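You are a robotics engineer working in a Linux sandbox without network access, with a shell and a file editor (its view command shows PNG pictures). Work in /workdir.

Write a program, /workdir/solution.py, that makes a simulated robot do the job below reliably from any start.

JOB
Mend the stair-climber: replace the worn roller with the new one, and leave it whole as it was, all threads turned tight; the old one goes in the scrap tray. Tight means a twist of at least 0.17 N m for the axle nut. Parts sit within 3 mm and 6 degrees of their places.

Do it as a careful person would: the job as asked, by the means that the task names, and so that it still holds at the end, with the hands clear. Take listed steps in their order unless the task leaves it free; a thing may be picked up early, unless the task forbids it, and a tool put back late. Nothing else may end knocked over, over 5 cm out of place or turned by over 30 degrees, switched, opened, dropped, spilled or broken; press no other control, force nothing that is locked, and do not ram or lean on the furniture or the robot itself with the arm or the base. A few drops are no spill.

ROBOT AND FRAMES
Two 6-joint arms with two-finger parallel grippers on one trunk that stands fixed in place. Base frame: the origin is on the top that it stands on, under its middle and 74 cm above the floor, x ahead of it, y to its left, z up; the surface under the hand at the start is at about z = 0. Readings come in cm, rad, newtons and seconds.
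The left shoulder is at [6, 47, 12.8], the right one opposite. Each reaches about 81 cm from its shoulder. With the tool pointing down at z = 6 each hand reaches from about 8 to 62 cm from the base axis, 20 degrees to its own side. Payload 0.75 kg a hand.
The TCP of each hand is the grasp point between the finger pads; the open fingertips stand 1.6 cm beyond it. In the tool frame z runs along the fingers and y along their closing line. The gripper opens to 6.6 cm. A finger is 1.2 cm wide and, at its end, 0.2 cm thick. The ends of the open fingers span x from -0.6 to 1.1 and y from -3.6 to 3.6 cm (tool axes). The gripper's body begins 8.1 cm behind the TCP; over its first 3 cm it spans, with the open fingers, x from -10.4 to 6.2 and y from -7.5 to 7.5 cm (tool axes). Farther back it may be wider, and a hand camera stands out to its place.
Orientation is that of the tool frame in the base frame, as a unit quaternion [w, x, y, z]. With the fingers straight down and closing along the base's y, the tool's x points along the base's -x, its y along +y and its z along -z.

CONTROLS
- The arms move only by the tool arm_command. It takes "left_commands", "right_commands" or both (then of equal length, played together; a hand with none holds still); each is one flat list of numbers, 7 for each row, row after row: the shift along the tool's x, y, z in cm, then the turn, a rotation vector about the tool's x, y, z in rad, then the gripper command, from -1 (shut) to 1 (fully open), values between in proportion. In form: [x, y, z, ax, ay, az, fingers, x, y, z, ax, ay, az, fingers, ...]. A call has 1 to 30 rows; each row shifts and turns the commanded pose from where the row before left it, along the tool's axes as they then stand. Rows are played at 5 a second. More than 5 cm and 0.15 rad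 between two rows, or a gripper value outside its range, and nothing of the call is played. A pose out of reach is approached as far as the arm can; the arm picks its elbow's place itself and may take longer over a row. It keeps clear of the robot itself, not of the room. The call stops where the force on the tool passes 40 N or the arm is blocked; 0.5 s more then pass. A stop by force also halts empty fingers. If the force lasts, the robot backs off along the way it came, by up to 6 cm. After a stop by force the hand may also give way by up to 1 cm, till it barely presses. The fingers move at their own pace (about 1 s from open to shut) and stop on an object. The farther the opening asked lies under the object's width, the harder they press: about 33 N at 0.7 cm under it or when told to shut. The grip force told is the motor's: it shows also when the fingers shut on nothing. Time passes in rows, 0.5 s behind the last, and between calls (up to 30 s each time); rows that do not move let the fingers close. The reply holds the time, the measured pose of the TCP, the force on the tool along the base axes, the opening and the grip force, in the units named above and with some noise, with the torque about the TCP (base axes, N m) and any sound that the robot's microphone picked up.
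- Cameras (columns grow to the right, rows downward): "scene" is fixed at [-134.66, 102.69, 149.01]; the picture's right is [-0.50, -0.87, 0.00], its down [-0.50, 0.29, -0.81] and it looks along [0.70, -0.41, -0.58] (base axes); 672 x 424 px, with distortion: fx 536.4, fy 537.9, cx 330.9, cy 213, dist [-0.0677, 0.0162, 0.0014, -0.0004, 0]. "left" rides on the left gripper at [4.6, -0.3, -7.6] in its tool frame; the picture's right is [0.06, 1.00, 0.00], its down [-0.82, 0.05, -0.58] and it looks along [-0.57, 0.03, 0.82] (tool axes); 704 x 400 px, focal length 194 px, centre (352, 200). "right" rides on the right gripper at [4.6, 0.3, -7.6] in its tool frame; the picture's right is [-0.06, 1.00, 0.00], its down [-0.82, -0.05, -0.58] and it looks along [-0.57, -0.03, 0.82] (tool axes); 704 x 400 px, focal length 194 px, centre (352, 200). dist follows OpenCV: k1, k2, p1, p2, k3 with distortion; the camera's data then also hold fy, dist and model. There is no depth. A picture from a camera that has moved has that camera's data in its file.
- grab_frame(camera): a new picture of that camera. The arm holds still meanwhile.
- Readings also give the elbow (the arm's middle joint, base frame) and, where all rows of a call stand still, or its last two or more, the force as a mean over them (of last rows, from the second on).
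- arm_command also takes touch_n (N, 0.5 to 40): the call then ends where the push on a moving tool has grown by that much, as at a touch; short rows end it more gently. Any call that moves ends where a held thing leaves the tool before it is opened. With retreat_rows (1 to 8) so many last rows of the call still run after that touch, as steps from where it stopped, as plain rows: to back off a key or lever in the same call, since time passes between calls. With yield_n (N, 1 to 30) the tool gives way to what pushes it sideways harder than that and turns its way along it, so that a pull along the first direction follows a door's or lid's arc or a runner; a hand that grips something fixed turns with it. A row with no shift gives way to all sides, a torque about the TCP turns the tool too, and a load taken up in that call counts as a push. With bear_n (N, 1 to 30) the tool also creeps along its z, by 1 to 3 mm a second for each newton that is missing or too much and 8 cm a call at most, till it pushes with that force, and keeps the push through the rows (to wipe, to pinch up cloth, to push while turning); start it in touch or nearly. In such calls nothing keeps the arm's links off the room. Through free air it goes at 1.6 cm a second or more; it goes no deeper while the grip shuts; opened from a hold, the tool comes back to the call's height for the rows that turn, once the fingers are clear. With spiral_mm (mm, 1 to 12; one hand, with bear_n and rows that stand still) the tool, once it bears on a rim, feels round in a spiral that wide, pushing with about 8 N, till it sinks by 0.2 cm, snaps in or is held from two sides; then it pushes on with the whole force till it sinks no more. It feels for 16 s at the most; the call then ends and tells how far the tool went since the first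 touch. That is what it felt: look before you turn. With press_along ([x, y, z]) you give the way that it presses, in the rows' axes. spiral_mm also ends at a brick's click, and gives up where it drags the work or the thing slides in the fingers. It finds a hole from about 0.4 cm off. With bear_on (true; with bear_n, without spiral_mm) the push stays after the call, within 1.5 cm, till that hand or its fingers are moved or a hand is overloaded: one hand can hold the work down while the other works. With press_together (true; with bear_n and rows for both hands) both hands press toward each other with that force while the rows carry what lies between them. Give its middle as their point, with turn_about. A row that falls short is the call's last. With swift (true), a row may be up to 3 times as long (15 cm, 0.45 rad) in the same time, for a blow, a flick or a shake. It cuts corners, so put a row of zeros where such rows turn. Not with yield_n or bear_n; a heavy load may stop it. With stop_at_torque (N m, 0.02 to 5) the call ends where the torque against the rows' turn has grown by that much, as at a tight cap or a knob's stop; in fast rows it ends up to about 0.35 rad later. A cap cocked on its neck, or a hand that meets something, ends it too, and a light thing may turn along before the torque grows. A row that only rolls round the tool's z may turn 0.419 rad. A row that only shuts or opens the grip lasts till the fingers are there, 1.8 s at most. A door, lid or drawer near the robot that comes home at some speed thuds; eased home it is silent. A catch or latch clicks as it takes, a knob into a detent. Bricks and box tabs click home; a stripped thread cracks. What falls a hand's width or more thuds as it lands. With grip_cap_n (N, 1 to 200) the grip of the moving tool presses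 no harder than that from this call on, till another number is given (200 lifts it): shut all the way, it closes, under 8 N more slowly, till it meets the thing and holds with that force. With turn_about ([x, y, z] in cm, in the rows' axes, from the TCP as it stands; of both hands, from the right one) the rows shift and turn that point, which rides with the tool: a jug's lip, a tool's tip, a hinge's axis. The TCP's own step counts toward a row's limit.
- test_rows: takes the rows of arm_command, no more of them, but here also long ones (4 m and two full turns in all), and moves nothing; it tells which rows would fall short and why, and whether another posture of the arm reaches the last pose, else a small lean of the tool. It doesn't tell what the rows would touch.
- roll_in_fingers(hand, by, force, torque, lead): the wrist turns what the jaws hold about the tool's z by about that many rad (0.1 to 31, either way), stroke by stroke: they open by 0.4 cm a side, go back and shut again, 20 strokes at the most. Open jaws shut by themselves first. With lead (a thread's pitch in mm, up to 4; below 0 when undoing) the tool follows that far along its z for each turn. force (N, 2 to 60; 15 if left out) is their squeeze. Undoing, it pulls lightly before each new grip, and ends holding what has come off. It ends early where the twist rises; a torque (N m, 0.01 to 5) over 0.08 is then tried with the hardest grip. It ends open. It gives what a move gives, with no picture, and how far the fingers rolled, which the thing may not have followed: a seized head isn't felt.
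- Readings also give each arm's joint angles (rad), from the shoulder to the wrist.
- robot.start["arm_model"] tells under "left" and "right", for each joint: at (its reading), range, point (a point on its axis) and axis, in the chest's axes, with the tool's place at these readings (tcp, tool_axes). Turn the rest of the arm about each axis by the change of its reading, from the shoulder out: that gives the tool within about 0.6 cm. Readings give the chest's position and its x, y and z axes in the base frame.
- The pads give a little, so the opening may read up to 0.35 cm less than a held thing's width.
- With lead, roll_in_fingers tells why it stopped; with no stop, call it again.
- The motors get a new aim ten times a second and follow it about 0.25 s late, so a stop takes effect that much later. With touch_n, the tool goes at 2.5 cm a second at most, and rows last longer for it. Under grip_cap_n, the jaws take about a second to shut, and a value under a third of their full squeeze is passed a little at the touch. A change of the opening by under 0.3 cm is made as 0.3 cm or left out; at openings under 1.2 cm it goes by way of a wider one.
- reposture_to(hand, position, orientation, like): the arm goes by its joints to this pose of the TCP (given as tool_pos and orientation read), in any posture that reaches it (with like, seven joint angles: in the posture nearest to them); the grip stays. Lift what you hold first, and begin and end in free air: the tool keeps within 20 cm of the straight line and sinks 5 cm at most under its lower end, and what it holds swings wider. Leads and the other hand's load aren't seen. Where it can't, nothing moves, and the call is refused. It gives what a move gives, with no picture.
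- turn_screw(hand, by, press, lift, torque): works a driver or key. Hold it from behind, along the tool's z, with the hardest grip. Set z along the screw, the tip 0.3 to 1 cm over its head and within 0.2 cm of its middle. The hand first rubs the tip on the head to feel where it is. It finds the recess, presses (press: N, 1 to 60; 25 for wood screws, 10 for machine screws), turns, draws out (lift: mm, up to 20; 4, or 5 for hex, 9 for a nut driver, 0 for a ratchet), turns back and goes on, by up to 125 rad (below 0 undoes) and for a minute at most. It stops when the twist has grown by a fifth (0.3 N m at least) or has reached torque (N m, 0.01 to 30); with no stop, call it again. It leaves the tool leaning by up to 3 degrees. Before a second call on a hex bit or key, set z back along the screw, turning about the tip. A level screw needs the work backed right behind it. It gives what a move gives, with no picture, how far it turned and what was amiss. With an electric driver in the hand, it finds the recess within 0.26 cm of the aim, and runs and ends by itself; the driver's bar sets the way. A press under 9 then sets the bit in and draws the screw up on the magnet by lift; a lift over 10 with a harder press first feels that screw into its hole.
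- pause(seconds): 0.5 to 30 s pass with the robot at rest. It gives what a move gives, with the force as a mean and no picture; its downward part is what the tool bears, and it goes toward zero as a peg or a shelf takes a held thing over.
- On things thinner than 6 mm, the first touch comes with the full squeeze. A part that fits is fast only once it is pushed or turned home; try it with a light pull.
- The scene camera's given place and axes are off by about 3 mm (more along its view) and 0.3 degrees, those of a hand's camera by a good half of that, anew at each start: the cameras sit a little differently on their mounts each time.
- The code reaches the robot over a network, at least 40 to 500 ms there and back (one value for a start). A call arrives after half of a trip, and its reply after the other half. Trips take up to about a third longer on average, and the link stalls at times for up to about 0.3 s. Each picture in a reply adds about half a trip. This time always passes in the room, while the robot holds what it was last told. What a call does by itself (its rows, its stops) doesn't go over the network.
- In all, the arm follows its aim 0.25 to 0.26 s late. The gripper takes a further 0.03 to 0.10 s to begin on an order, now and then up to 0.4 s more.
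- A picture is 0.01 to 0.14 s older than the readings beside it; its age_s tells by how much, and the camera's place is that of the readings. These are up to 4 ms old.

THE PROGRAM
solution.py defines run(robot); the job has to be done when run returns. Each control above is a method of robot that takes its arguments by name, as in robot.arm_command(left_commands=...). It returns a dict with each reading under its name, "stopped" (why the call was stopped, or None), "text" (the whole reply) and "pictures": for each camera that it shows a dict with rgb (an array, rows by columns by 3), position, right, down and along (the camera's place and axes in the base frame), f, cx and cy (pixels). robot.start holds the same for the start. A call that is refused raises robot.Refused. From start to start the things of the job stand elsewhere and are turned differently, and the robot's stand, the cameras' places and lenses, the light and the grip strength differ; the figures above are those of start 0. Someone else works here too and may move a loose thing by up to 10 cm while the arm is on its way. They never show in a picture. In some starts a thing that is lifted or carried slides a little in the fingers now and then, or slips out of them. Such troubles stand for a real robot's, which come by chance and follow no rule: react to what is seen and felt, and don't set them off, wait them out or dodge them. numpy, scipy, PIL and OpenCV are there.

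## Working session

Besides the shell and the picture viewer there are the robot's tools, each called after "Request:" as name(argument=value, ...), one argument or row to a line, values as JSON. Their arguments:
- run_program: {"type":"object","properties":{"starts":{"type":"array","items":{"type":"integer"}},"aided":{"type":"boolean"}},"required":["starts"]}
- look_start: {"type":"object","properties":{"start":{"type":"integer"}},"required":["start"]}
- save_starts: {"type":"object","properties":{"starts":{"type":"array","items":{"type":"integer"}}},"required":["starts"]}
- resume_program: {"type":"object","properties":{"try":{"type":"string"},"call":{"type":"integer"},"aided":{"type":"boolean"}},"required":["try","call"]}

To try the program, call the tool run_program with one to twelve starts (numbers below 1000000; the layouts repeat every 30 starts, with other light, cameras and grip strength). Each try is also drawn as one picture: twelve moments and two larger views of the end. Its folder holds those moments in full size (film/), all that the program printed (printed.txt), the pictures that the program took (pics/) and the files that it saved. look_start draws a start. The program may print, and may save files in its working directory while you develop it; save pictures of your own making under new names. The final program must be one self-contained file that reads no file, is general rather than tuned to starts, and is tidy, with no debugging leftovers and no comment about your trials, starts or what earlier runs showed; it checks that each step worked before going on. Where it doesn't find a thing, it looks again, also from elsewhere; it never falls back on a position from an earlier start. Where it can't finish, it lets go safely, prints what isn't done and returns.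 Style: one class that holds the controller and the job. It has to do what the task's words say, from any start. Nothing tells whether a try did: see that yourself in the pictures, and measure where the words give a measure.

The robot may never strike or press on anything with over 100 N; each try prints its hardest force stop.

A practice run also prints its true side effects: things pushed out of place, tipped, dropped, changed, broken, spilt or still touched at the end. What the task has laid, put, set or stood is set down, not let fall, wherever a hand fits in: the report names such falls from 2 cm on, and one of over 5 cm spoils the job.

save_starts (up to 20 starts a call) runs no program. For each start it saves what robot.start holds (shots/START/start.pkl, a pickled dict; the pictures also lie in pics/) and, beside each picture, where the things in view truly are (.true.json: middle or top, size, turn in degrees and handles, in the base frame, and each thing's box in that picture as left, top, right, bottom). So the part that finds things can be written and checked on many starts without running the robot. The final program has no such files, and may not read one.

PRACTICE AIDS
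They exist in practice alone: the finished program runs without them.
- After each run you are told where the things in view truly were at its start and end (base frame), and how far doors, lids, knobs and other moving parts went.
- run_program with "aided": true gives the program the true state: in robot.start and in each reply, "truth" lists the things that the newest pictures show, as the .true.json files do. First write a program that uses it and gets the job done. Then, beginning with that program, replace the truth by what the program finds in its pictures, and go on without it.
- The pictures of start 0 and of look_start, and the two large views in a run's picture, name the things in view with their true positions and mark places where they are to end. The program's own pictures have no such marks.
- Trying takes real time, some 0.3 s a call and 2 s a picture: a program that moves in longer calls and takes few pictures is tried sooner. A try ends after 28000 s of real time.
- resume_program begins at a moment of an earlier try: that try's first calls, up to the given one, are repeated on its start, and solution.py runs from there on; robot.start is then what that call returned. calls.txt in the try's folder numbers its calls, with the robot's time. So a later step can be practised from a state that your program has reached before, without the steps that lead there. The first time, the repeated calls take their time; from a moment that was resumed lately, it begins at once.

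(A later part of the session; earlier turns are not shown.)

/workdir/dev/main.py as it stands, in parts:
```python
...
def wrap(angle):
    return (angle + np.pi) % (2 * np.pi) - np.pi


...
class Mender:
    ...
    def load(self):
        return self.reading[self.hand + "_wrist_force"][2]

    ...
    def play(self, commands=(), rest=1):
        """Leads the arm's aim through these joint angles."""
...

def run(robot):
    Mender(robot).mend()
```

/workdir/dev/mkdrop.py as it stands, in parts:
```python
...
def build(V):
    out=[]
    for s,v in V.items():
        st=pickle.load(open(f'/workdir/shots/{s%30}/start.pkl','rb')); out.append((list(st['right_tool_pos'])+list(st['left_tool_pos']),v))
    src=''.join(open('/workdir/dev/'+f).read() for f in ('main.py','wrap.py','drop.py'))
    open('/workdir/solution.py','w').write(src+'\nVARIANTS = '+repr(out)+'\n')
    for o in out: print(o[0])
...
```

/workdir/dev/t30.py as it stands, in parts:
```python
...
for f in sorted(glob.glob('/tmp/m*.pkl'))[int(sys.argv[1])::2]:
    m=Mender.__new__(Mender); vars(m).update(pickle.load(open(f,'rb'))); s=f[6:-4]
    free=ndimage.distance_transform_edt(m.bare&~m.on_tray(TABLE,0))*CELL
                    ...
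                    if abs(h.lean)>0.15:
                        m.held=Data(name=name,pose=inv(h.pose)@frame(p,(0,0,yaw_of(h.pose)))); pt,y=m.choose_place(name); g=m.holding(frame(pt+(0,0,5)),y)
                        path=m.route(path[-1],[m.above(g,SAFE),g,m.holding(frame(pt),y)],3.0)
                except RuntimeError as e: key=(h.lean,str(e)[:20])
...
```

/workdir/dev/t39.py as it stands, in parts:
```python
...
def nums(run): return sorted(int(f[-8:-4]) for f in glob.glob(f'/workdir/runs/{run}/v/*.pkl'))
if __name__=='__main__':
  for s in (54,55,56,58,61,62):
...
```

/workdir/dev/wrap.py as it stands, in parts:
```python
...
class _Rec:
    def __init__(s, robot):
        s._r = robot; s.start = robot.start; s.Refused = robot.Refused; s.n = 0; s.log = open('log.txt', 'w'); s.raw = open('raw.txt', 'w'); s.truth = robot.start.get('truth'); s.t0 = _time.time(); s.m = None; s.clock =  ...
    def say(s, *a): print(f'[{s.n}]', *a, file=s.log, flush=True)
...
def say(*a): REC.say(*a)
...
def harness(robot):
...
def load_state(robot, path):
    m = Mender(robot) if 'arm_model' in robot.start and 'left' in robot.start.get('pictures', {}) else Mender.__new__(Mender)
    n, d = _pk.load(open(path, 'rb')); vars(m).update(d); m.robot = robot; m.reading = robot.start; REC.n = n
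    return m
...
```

```bash
cd /workdir/dev && sed -i "s/s=f\[6:-4\]/s=f[6:-4]; m.failed=[]/; s/m.holding(frame(pt+(0,0,5)),y)/m.setting(pt+(0,0,5),y)/; s/m.holding(frame(pt),y)/m.setting(pt,y)/; s/m.held=Data(name=name,/m.held=Data(name=name,width=2,/" t30.py && ls /tmp/m*.pkl | wc -l && (timeout 550 python t30.py 0 > /tmp/a0.txt 2>&1 & timeout 550 python t30.py 1 > /tmp/a1.txt 2>&1; wait; cat /tmp/a0.txt /tmp/a1.txt | cut -c1-150)
```

```text
44
Traceback (most recent call last):
  File "/workdir/dev/t30.py", line 13, in <module>
    m.loose[name]=frame(p); h=m.choose_hold(name,p,m.obstacles(but=name),(0,0.25,-0.25,0.45,-0.45)); key='none' if h.room<0.05 else h.lean
                              ~~~~~~~~~~~~~^^^^^^^^^^^^^^^^^^^^^^^^^^^^^^^^^^^^^^^^^^^^^^^^^^^^^^^^
  File "/workdir/dev/main.py", line 1055, in choose_hold
    room = min(self.room(pose, opening, obstacles), self.room(pose, opening, self.mast) - self.berth)
                                                                                          ^^^^^^^^^^
AttributeError: 'Mender' object has no attribute 'berth'
Traceback (most recent call last):
  File "/workdir/dev/t30.py", line 13, in <module>
    m.loose[name]=frame(p); h=m.choose_hold(name,p,m.obstacles(but=name),(0,0.25,-0.25,0.45,-0.45)); key='none' if h.room<0.05 else h.lean
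                              ~~~~~~~~~~~~~^^^^^^^^^^^^^^^^^^^^^^^^^^^^^^^^^^^^^^^^^^^^^^^^^^^^^^^^
  File "/workdir/dev/main.py", line 1055, in choose_hold
    room = min(self.room(pose, opening, obstacles), self.room(pose, opening, self.mast) - self.berth)
                                                                                          ^^^^^^^^^^
AttributeError: 'Mender' object has no attribute 'berth'
```

```bash
cd /workdir/dev && sed -i "s/m.failed=\[\]/m.failed=[]; m.berth=1.0/" t30.py && (OMP_NUM_THREADS=1 timeout 560 python t30.py 0 > /tmp/a0.txt 2>&1 & OMP_NUM_THREADS=1 timeout 560 python t30.py 1 > /tmp/a1.txt 2>&1; wait; cat /tmp/a0.txt /tmp/a1.txt | cut -c1-150)
```

```text
Counter({0: 291, 0.25: 16, -0.25: 14, -0.45: 10, 0.45: 3, (-0.45, 'a way is out of reac'): 1})
('8', 'nut1', [9.1, 0.5], (-0.45, 'a way is out of reac'), 1.8, 'reach', 48, 'hub', 12.3)
Counter({0: 281, -0.25: 30, -0.45: 14, 0.25: 9, 0.45: 3})
```

```bash
cd /workdir/dev && cat > mkres.py <<'EOF'
import sys
def build(run,tag,n,body):
    src=open('/workdir/dev/main.py').read()+open('/workdir/dev/wrap.py').read()+f'''
def run(robot):
    r = harness(robot)
    try:
        m = load_state(r, '/workdir/runs/{run}/state_{tag}.pkl')
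        st = _pk.load(open('/workdir/runs/{run}/v/{n:04d}.pkl', 'rb'))['state']; st.pop('bare'); vars(m).update(st); REC.n = {n}
        m.failed = []; m.reading = robot.start; m.play()
        {body}
    except Exception as e:
        say(_tb.format_exc()); print('ENDED', repr(e)[:200])
'''
    open('/workdir/solution.py','w').write(src.replace("s.clock = robot.start['clock']","s.clock = robot.start.get('clock')"))
if __name__=='__main__':
    build(sys.argv[1],sys.argv[2],int(sys.argv[3]),sys.argv[4])
EOF
python mkres.py 027_start60 take_offworn 480 "m.recover(); print(m.persist('roller', lambda again: m.put_on('roller', True)))"; sed -n 478,481p ../runs/027_start60/calls.txt
```

```text
478 826.2 s arm_command
479 828.3 s arm_command
480 828.6 s grab_frame
481 829.8 s arm_command
```

Request:
resume_program(
  try="027_start60",
  call=480,
  aided=true,
)

```text
start 60: the program ran to its end; ended at 908 s after 52 calls; force stops 0; side effects: none; picture: runs/028_start60/film.png
truly, at the start (base frame, cm): inner star plate middle [17.8, -10.0, 5.4], turned -90.0 degrees; trolley roller middle [21.7, -10.0, 4.7], turned -90.0 degrees; trolley roller middle [13.9, -5.5, 4.7], turned -90.0 degrees; brass spacer middle [13.9, -5.5, 6.2], turned -90.0 degrees; roller middle [2.6, -14.3, 1.0], turned -66.0 degrees; outer star plate middle [17.8, -10.0, 7.5], turned -90.0 degrees; hub collar middle [16.5, -10.0, 8.7], turned -90.0 degrees; axle nut middle [21.7, -10.0, 8.0], turned -90.0 degrees; axle nut middle [13.9, -5.5, 8.0], turned -90.0 degrees; axle nut middle [13.9, -14.5, 8.0], turned -90.0 degrees; hub cap middle [16.5, -10.0, 10.2], turned -90.0 degrees; worn roller middle [13.9, -14.5, 4.7], turned -90.0 degrees; scrap top [19.5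, 19.9, 0.4], turned -85.0 degrees; climber leaflet middle [40.4, -21.1, 13.3], turned -85.0 degrees; scrap tray middle [19.5, 19.9, 1.5], turned -85.0 degrees
truly, at the end (base frame, cm): inner star plate middle [17.8, -10.0, 5.4], turned -88.0 degrees; trolley roller middle [21.7, -9.9, 4.7], turned -85.0 degrees; brass spacer middle [21.7, -9.9, 6.2], turned -85.0 degrees; trolley roller middle [13.7, -5.7, 4.7], turned -87.0 degrees; brass spacer middle [13.7, -5.7, 6.2], turned -87.0 degrees; roller middle [14.1, -14.7, 4.7], turned 6.0 degrees; brass spacer middle [10.0, 2.8, 0.5], turned -170.0 degrees; outer star plate middle [16.6, -30.0, 0.8], turned -104.0 degrees; hub collar middle [23.3, -21.2, 0.5], turned 27.0 degrees; axle nut middle [0.1, -21.2, 0.8], turned 151.0 degrees; axle nut middle [4.2, -27.8, 0.8], turned 108.0 degrees; axle nut middle [6.6, -32.9, 0.8], turned 98.0 degrees; hub cap middle [4.9, -22.2, 0.9], turned -72.0 degrees; worn roller middle [19.9, 17.2, 1.4], turned 82.0 degrees; scrap top [19.5, 19.9, 0.4], turned -85.0 degrees; climber leaflet middle [40.4, -21.1, 13.3], turned -85.0 degrees
True
```

```bash
cd /workdir/dev && grep -E "straddle|grip|held|X " ../runs/028_start60/log.txt | sed 's/ j6 .* w / w /' | cut -c1-140 | head -5; python mkres.py 027_start53 take_offworn 465 "m.recover(); print(m.persist('roller', lambda again: m.put_on('roller', True)))"
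```

```text
[498] straddle (roller,[25.46 -7.4  -0.  ],3.47,_) -> [25.68 -7.22  0.12] tip [8.59 2.74 0.64] ax [-0.1 -0.1] w 6.6
[499] grip (roller,[25.68 -7.22  0.12]) -> None tip [8.55 2.73 0.59] ax [-0.2 -0.2] w 5.4
[503]   held roller [ 1.  -0.1 20.7] [-0.3 -0.2]
[506]   held roller [ 1.3 -0.  20.1] [-0.8 -0.5]
[511]   held roller [ 1.4  0.1 20. ] [-1.  -0.8]
```

Request:
resume_program(
  try="027_start53",
  call=465,
  aided=true,
)

```text
start 53: the program ran to its end; ended at 801 s after 93 calls; force stops 0; side effects: none; picture: runs/029_start53/film.png
truly, at the start (base frame, cm): inner star plate middle [22.8, -5.0, 5.4], turned -90.0 degrees; trolley roller middle [26.7, -5.0, 4.7], turned -90.0 degrees; brass spacer middle [26.7, -5.0, 6.2], turned -90.0 degrees; trolley roller middle [18.9, -0.5, 4.7], turned -90.0 degrees; roller middle [6.4, -17.5, 1.0], turned 153.0 degrees; outer star plate middle [22.8, -5.0, 7.5], turned -90.0 degrees; hub collar middle [21.5, -5.0, 8.7], turned -90.0 degrees; axle nut middle [26.7, -5.0, 8.0], turned -90.0 degrees; axle nut middle [18.9, -0.5, 8.0], turned -90.0 degrees; axle nut middle [18.9, -9.5, 8.0], turned -90.0 degrees; hub cap middle [21.5, -5.0, 10.2], turned -90.0 degrees; worn roller middle [18.9, -9.5, 4.7], turned -90.0 degrees; scrap top [9.6, 18.3, 0.4], turned -57.0 degrees; climber leaflet middle [47.2, -16.1, 13.3], turned -78.0 degrees; scrap tray middle [9.6, 18.3, 1.5], turned -57.0 degrees
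truly, at the end (base frame, cm): 
True
```

```bash
cd /workdir; cp dev/main.py dev/main_v11.py; grep -E "locate|straddle|grip|held|X |askew|check_put|is_seated" runs/029_start53/log.txt | sed 's/ j6 .* w / w /' | cut -c1-150 | head -24; ls runs/029_start53/v | tail -1
```

```text
[484] locate (roller) -> None 
[493] straddle (roller,[ 16.19 -21.84   0.06],-0.12,_) -> [ 16.16 -21.84   0.7 ] tip [ -4.9  -16.89   1.06] ax [ 0.1 -0. ] w 6.61
[494] grip (roller,[ 16.16 -21.84   0.7 ]) -> None tip [ -4.91 -16.89   1.04] ax [ 0.1 -0.1] w 5.38
[497]   held roller [ 3.3 -0.8 18.8] [-14.6   2.9]
[500]   held roller [ 3.1 -0.5 19.5] [-14.6   1.8]
[511] check_put (roller) -> None 
[520] straddle (roller,[  4.35 -18.79   0.01],1.63,_) -> [  4.35 -18.67   0.12] tip [-16.78 -13.69   0.6 ] ax [ 0.1 -0.3] w 6.58
[521] grip (roller,[  4.35 -18.67   0.12]) -> None tip [-16.79 -13.71   0.56] ax [ 0.1 -0.4] w 5.35
[524]   held roller [-0.8 -0.2 20.5] [ 1.2 -0. ]
[527]   held roller [-0.8 -0.2 20.2] [ 1.3 -0.1]
[531]   held roller [-0.7 -0.3 20.3] [0.9 0.3]
[538]   held roller [-0.7 -0.3 20.3] [0.9 0.4]
[544]   held roller [-0.7 -0.2 20.3] [0.8 0.1]
[558] is_seated (V,roller) -> True 
0558.png
```

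```bash
cd /workdir/dev && sed -n '/    def fit_askew/,/    def on_pin/p' main.py && sed -n '/    def choose_askew_hold/,/    def choose_place/p' main.py && sed -n '/    def pick(self/,/    def tray_poses/p' main.py && sed -n '/    def take_off/,/    def square_up/p' main.py
```

```text
    def fit_askew(self, views, name, pose):
        """Fits a roller in any position to several views; gives its pose and how much of it was found."""
        for _ in range(2):
            fits = [self.fit(view, self.shapes(name), pose, [0.4, 0.4, 0.4, 0.12, 0.12, 0.01], (9, 5, 3, 2))
                    for view in views]
            step = np.average([gap(fit.pose, pose) for fit in fits], 0, [1e-6 + f.count * f.share ** 4 for f in fits])
            pose = frame(pose[:3, 3] + step[:3], turn_of(frame(turn=step[3:]) @ pose))
        return Data(pose=pose, share=np.average([fit.share for fit in fits], 0, [1e-6 + fit.count for fit in fits]))

    def search_askew(self, views, name):
        """Looks for a roller that has not fallen flat, by the ring that its colour fills in the room."""
        for view in views:
            self.mask_fingers(view)
            self.sight(view, (12, 8, 4, 2, 2))
        heights, relief = np.arange(0, 14, CELL), self.relief(name)[..., 2:]
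        space = TABLE[:, :, None] + np.outer(heights, (0, 0, 1))
        sightings, hits = self.votes(views, PARTS[name].colour, space)
        filled = hits / (sightings + 1) * (heights >= relief)
        dense = ndimage.uniform_filter(filled, 9) - ndimage.uniform_filter(filled, 21)
        dense *= ndimage.binary_erosion(self.open_ground() & (apart(TABLE, (0, 0)) > 5), disc(2))[..., None]
        dense *= heights < ndimage.maximum_filter(relief, 9) + 3.2
        centres = space.reshape(-1, 3)[np.argsort(-dense, axis=None)[:4000]]
        ring = lathe([(2.35, 0.5), (2.35, 1.5)], sides=12)
        shell = lathe([(2.35, -0.8), (3.6, 1), (2.35, 2.8)], sides=8)

        def clearness(pose, shifts=np.zeros((1, 3))):
            cells = (shifts[:, None] + apply(pose, np.vstack([ring, shell])) - space[0, 0, 0]) / CELL
            inner, outer = np.split(ndimage.map_coordinates(filled, cells.T, order=1), 2)
            return inner.mean(0) - outer.mean(0)

        guesses = []
        for tilt in np.radians(np.arange(0, 91, 15)):
            for way in np.linspace(0, 2 * np.pi, int(1 + 20 * np.sin(tilt)), endpoint=False):
                pose = frame(turn=(tilt * np.cos(way), tilt * np.sin(way), 0)) @ frame((0, 0, -1))
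                scores = clearness(pose, centres)
                guesses.append((scores.max(), frame(centres[scores.argmax()]) @ pose))
        guesses.sort(key=lambda guess: -guess[0])
        fits = sorted((self.fit_askew(views, name, pose) for _, pose in guesses[:5]), key=lambda fit: -fit.share)
        return [fit.pose for fit in fits if fit.share > 0.6 and clearness(fit.pose)[0] > 0.25]

    def locate(self, name):
        """Looks for a loose part from above where it last was, then from all around, and closer at what is unclear."""
        def over(pose, turn=0.0):
            return self.above(downward(pose[:3, 3], self.bearing(pose[:3, 3]) + turn), 18)

        poses = [over(self.loose[name], turn) for turn in (0, 2.2, -2.2)] if name in self.loose else []
        poses += [downward(*lookout) for lookout in LOOKOUTS]
        views, doubts, rolls = [], [], name in ("roller", "worn")
        self.jaws(OPEN)
        while poses:
            pose = poses.pop(0)
            if not self.reaches(pose) or self.room(pose, OPEN, self.walls) < 2:
                continue
            self.travel(pose)
            views.append(self.snap())
            found = self.search(views[-1], name)
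            if found and not (rolls and sum(apart(found[0][:3, 3], tool[:3, 3]) < 2.5 for tool in self.failed) == 2):
                break
            for doubt in self.search(views[-1], name, 0.35)[:2]:
                if len(doubts) < 6 and all(apart(doubt[:3, 3], other[:3, 3]) > 3 for other in doubts):
                    doubts.append(doubt)
                    poses[:0] = [over(doubt), over(doubt, 1.5)]
        else:
            found = self.search_askew(views, name) if rolls else []
        if not found:
            raise RuntimeError(f"the {name} is not to be seen")
        self.loose[name] = found[0]

    def on_pin(self, name):
    def choose_askew_hold(self, name):
        """The hold with the most room on a roller that lies askew, across its tyre or on its faces."""
        part, pose = PARTS[name], self.loose[name]
        relief = self.relief(name)
        obstacles = np.vstack([self.obstacles(name), relief[apart(relief, pose[:3, 3]) < 6]])
        lines = [(spoke, 2 * part.radius, 0.45) for spoke in lathe([(1, 0)], sides=24)]
        lines += [((0, 0, side), part.height, depth) for side in (-1, 1) for depth in (-0.8, -1.6)]
        choices = []
        for line, width, depth in lines:
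            y = pose[:3, :3] @ line
            x = np.cross(y, (0, 0, -1)) / max(np.hypot(*y[:2]), 1e-6)
            for lean in (0, 0.3, -0.3, 0.55, -0.55) if abs(y[2]) < 0.7 else ():
                tool = frame_of(apply(pose, (0, 0, part.height / 2)), [x, y, np.cross(x, y)]) @ frame(turn=(0, lean, 0))
                tool, high = (tool @ frame((-0.1, 0, depth - TIP - back)) for back in (0, 5))
                opening = min(width + 1.6, OPEN)
                room = min(self.room(p, opening, obstacles) for p in (tool, high))
                if room > 0.3 and self.room(tool, opening, self.mast) > self.berth:
                    cost = tool[2, 2] - 0.2 * depth - 2 * min(room, 0.8) + 0.5 * self.drawback(tool, opening, obstacles)
                    choices.append(Data(pose=tool, high=high, width=width, cost=cost))
        for choice in sorted(choices, key=lambda choice: choice.cost):
            if self.reaches(choice.pose) and self.reaches(choice.high):
                return choice
        raise RuntimeError(f"there is no room to take the {name}")

    def choose_place(self, name):
    def pick(self, name):
        """Takes a part from the table."""
        def find(pose, _):
            fit = self.fit_loose(self.snap(), name, pose)
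            if fit.share < (0.4 if apart(fit.pose[:3, 3], pose[:3, 3]) < 0.25 else 0.55):
                raise RuntimeError(f"the {name} is not where it was seen")
            self.loose[name] = fit.pose
            return fit.pose

        pose = self.loose[name]
        if pose[2, 2] < 0.99 or pose[2, 3] > 1:
            return self.pick_askew(name)
        wish = self.seat_yaw(name) + yaw_of(pose) - yaw_of(self.site) if name == "plate" else None
        hold = self.choose_hold(name, pose[:3, 3], self.obstacles(but=name), (0, 0.25, -0.25, 0.45, -0.45), wish)
        if not hold.room:
            raise RuntimeError(f"there is no room to take the {name}")
        self.failed.append(hold.pose)
        self.grip(name, self.straddle(name, pose, hold.yaw, find, hold.lean))
        self.failed.pop()
        for axle in AXLES:                  # out from under the climber's rollers
            way = (self.foot(self.tool_pose()) - apply(self.site, (*axle, 0)))[:2]
            overlap = (PARTS[kind_of(name)].radius + PARTS["roller"].radius + 0.3) / np.linalg.norm(way) - 1
            if overlap > 0:
                self.move(frame((*way * overlap, 0.6)) @ self.tool_pose(), pace=0.6, free=False)
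        self.rise(7, pace=1.0)
        self.look_in_hand(self.snap())

    def pick_askew(self, name):
        """Takes a roller that stands on edge or leans on something."""
        hold, pose, part = self.choose_askew_hold(name), self.loose[name], PARTS[name]
        along, middle = hold.pose[:3, 2], (0, 0, part.height / 2)
        if pose[:3, 2] @ along > 0:
            pose = pose @ frame((0, 0, part.height), (np.pi, 0, 0))
        self.failed.append(hold.pose)
        self.jaws(hold.width + 1.6)
        self.travel(hold.high)
        view = self.snap()
        self.sight(view)
        fit = self.fit_askew([view], name, pose)
        if fit.share < 0.5:
            raise RuntimeError(f"the {name} is not where it was seen")
        shift = frame(apply(fit.pose, middle) - apply(pose, middle))
        for back in (2.2, 0):
            self.glide(shift @ hold.pose @ frame((0, 0, -back)), along)
        self.grip(name, shift @ pose, hold.width)
        self.failed.pop()
        self.move(shift @ hold.high, pace=0.6, free=False)
        self.look_in_hand(self.snap())

    def foot(self, tool):
        """The point under the held part's middle, as low as the part reaches, with the tool at this pose."""
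        part = PARTS[kind_of(self.held.name)]
        cloud = apply(tool @ self.held.pose, lathe([(0.95 * part.radius, 0), (0.95 * part.radius, part.height)]))
        return np.r_[cloud[:, :2].mean(0), cloud[:, 2].min()]

    def setting(self, point, yaw):
        """The tool's pose that sets the held part on this point, so nearly level that it comes to lie flat."""
        tool = downward((0, 0, 0), yaw)
        hinge = np.cross((tool @ self.held.pose)[:3, 2], (0, 0, 1))
        tool = frame(turn=hinge / (np.linalg.norm(hinge) + 1e-9) * min(self.tilt(), 0.6)) @ tool
        return frame(point - self.foot(tool)) @ tool

    def park(self):
        """Sets the held part down on the table."""
        name = self.held.name
        part = PARTS[kind_of(name)]
        for _ in range(4):
            point, yaw = self.choose_place(name)
            self.travel(self.setting(point + (0, 0, 5), yaw))
            view = self.snap()
            self.look_in_hand(view)
            alike, seen = self.sample(view, np.maximum(likeness("wood", view.image), view.image.min(-1) > 200), TABLE)
            taken = ndimage.binary_opening(seen & (alike < 0.5), disc(1))
            taken &= apart(TABLE, point) < (6.5 if name == "plate" else part.radius + 1)
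            if taken.sum() < 6:
                break
            self.bare &= ~ndimage.binary_dilation(taken, disc(2))
        self.glide(self.setting(point + (0, 0, 0.45), yaw))
        if not self.touch_down(1.8):
            raise RuntimeError("the table was not felt")
        self.loose[name] = frame(self.foot(self.tool_pose()), (0, 0, yaw_of(self.tool_pose() @ self.held.pose)))
        self.let_go()
        self.move(self.tool_pose() @ frame((0, 0, -part.height - 2.1)), pace=1.0, free=False)
        self.check_put(name)

    def check_put(self, name):
        view = self.snap()
        fit = self.fit_loose(view, name, self.loose[name])
        found = [fit.pose] if fit.share > 0.55 else self.search(view, name)
        if not found or apart(found[0][:3, 3], self.loose[name][:3, 3]) > 4:
            raise RuntimeError(f"the {name} does not stand where it was put")
        self.loose[name] = found[0]

    def level_grip(self):
        """Sets a part down and takes it anew if it hangs askew."""
        name = self.held.name
        if self.tilt() > 0.15:
            self.park()
            self.pick(name)

    def tray_poses(self):
    def take_off(self, name, again):
        if not self.held:
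            height = self.on_pin(name) if again else 0.0
            if height is not None:
                self.unmount(name, height)
            else:
                self.locate(name)
                in_tray = self.on_tray(self.loose[name][:3, 3], 0)
                if (in_tray and self.scrapped) if name == "worn" else not in_tray:
                    return
                self.scrapped |= in_tray and name == "worn"     # one try to set down again what has fallen in
                self.pick(name)
        if name == "worn":
            self.level_grip()
            self.scrap()
        else:
            self.park()

    def put_on(self, name, again):
        if not self.held:
            height = self.on_pin(name) if again else None
            if height is None:
                if again:
                    self.locate(name)
                self.pick(name)
            elif height > 0.42 or name in self.thread.keys() - self.tight:
                self.unmount(name, height)
        if self.held:
            self.level_grip()
            if kind_of(name) == "nut":
                self.screw_on(name)
            else:
                self.slide_on(name)
            self.mounted.add(name)
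            self.rise(max(PARTS[kind_of(name)].seat + 5.5, 11), pace=1.0)
            if not self.is_seated(self.look(), name):
                raise RuntimeError(f"the {name} is not in its place")
        if name == "cap" and not self.cap_is_fast:
            self.press_home()
        self.loose.pop(name, None)

    def square_up(self, _):
```

```bash
cd /workdir; ls; ls dev; wc -l dev/main.py dev/wrap.py
```

```text
dev
m.png
m2.png
pics
runs
shots
solution.py
start0
tr.py
tr2.py
__pycache__
base.py
cases_collar.pkl
cases_spacer.pkl
drop.py
drop2.py
e1.py
e10.py
e2.py
e3.py
e4.py
e5.py
e6.py
e7.py
e8.py
e9.py
ex.py
exp1.py
fitstat.py
geo.py
gripstat.py
kin.py
layouts.pkl
main.py
main_v1.py
main_v10.py
main_v11.py
main_v2.py
main_v3.py
main_v4.py
main_v5.py
main_v6.py
main_v7.py
main_v8.py
main_v9.py
main_v9b.py
main_v9c.py
mkdrop.py
mkres.py
mont.py
off.py
plot.py
seatstat.py
t1.pkl
t1.py
t10.py
t11.py
t12.py
t13.py
t14.py
t15.py
t16.py
t17.py
t18.py
t19.py
t2.py
t20.py
t21.py
t22.py
t23.py
t24.py
t25.py
t26.py
t27.py
t28.py
t29.py
t3.py
t30.py
t31.py
t32.py
t33.py
t34.py
t35.py
t36.py
t37.py
t38.py
t39.py
t4.py
t40.py
t5.py
t6.py
t7.py
t8.py
t9.py
twist.py
vis.py
wrap.py
 1714 dev/main.py
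   90 dev/wrap.py
 1804 total
```

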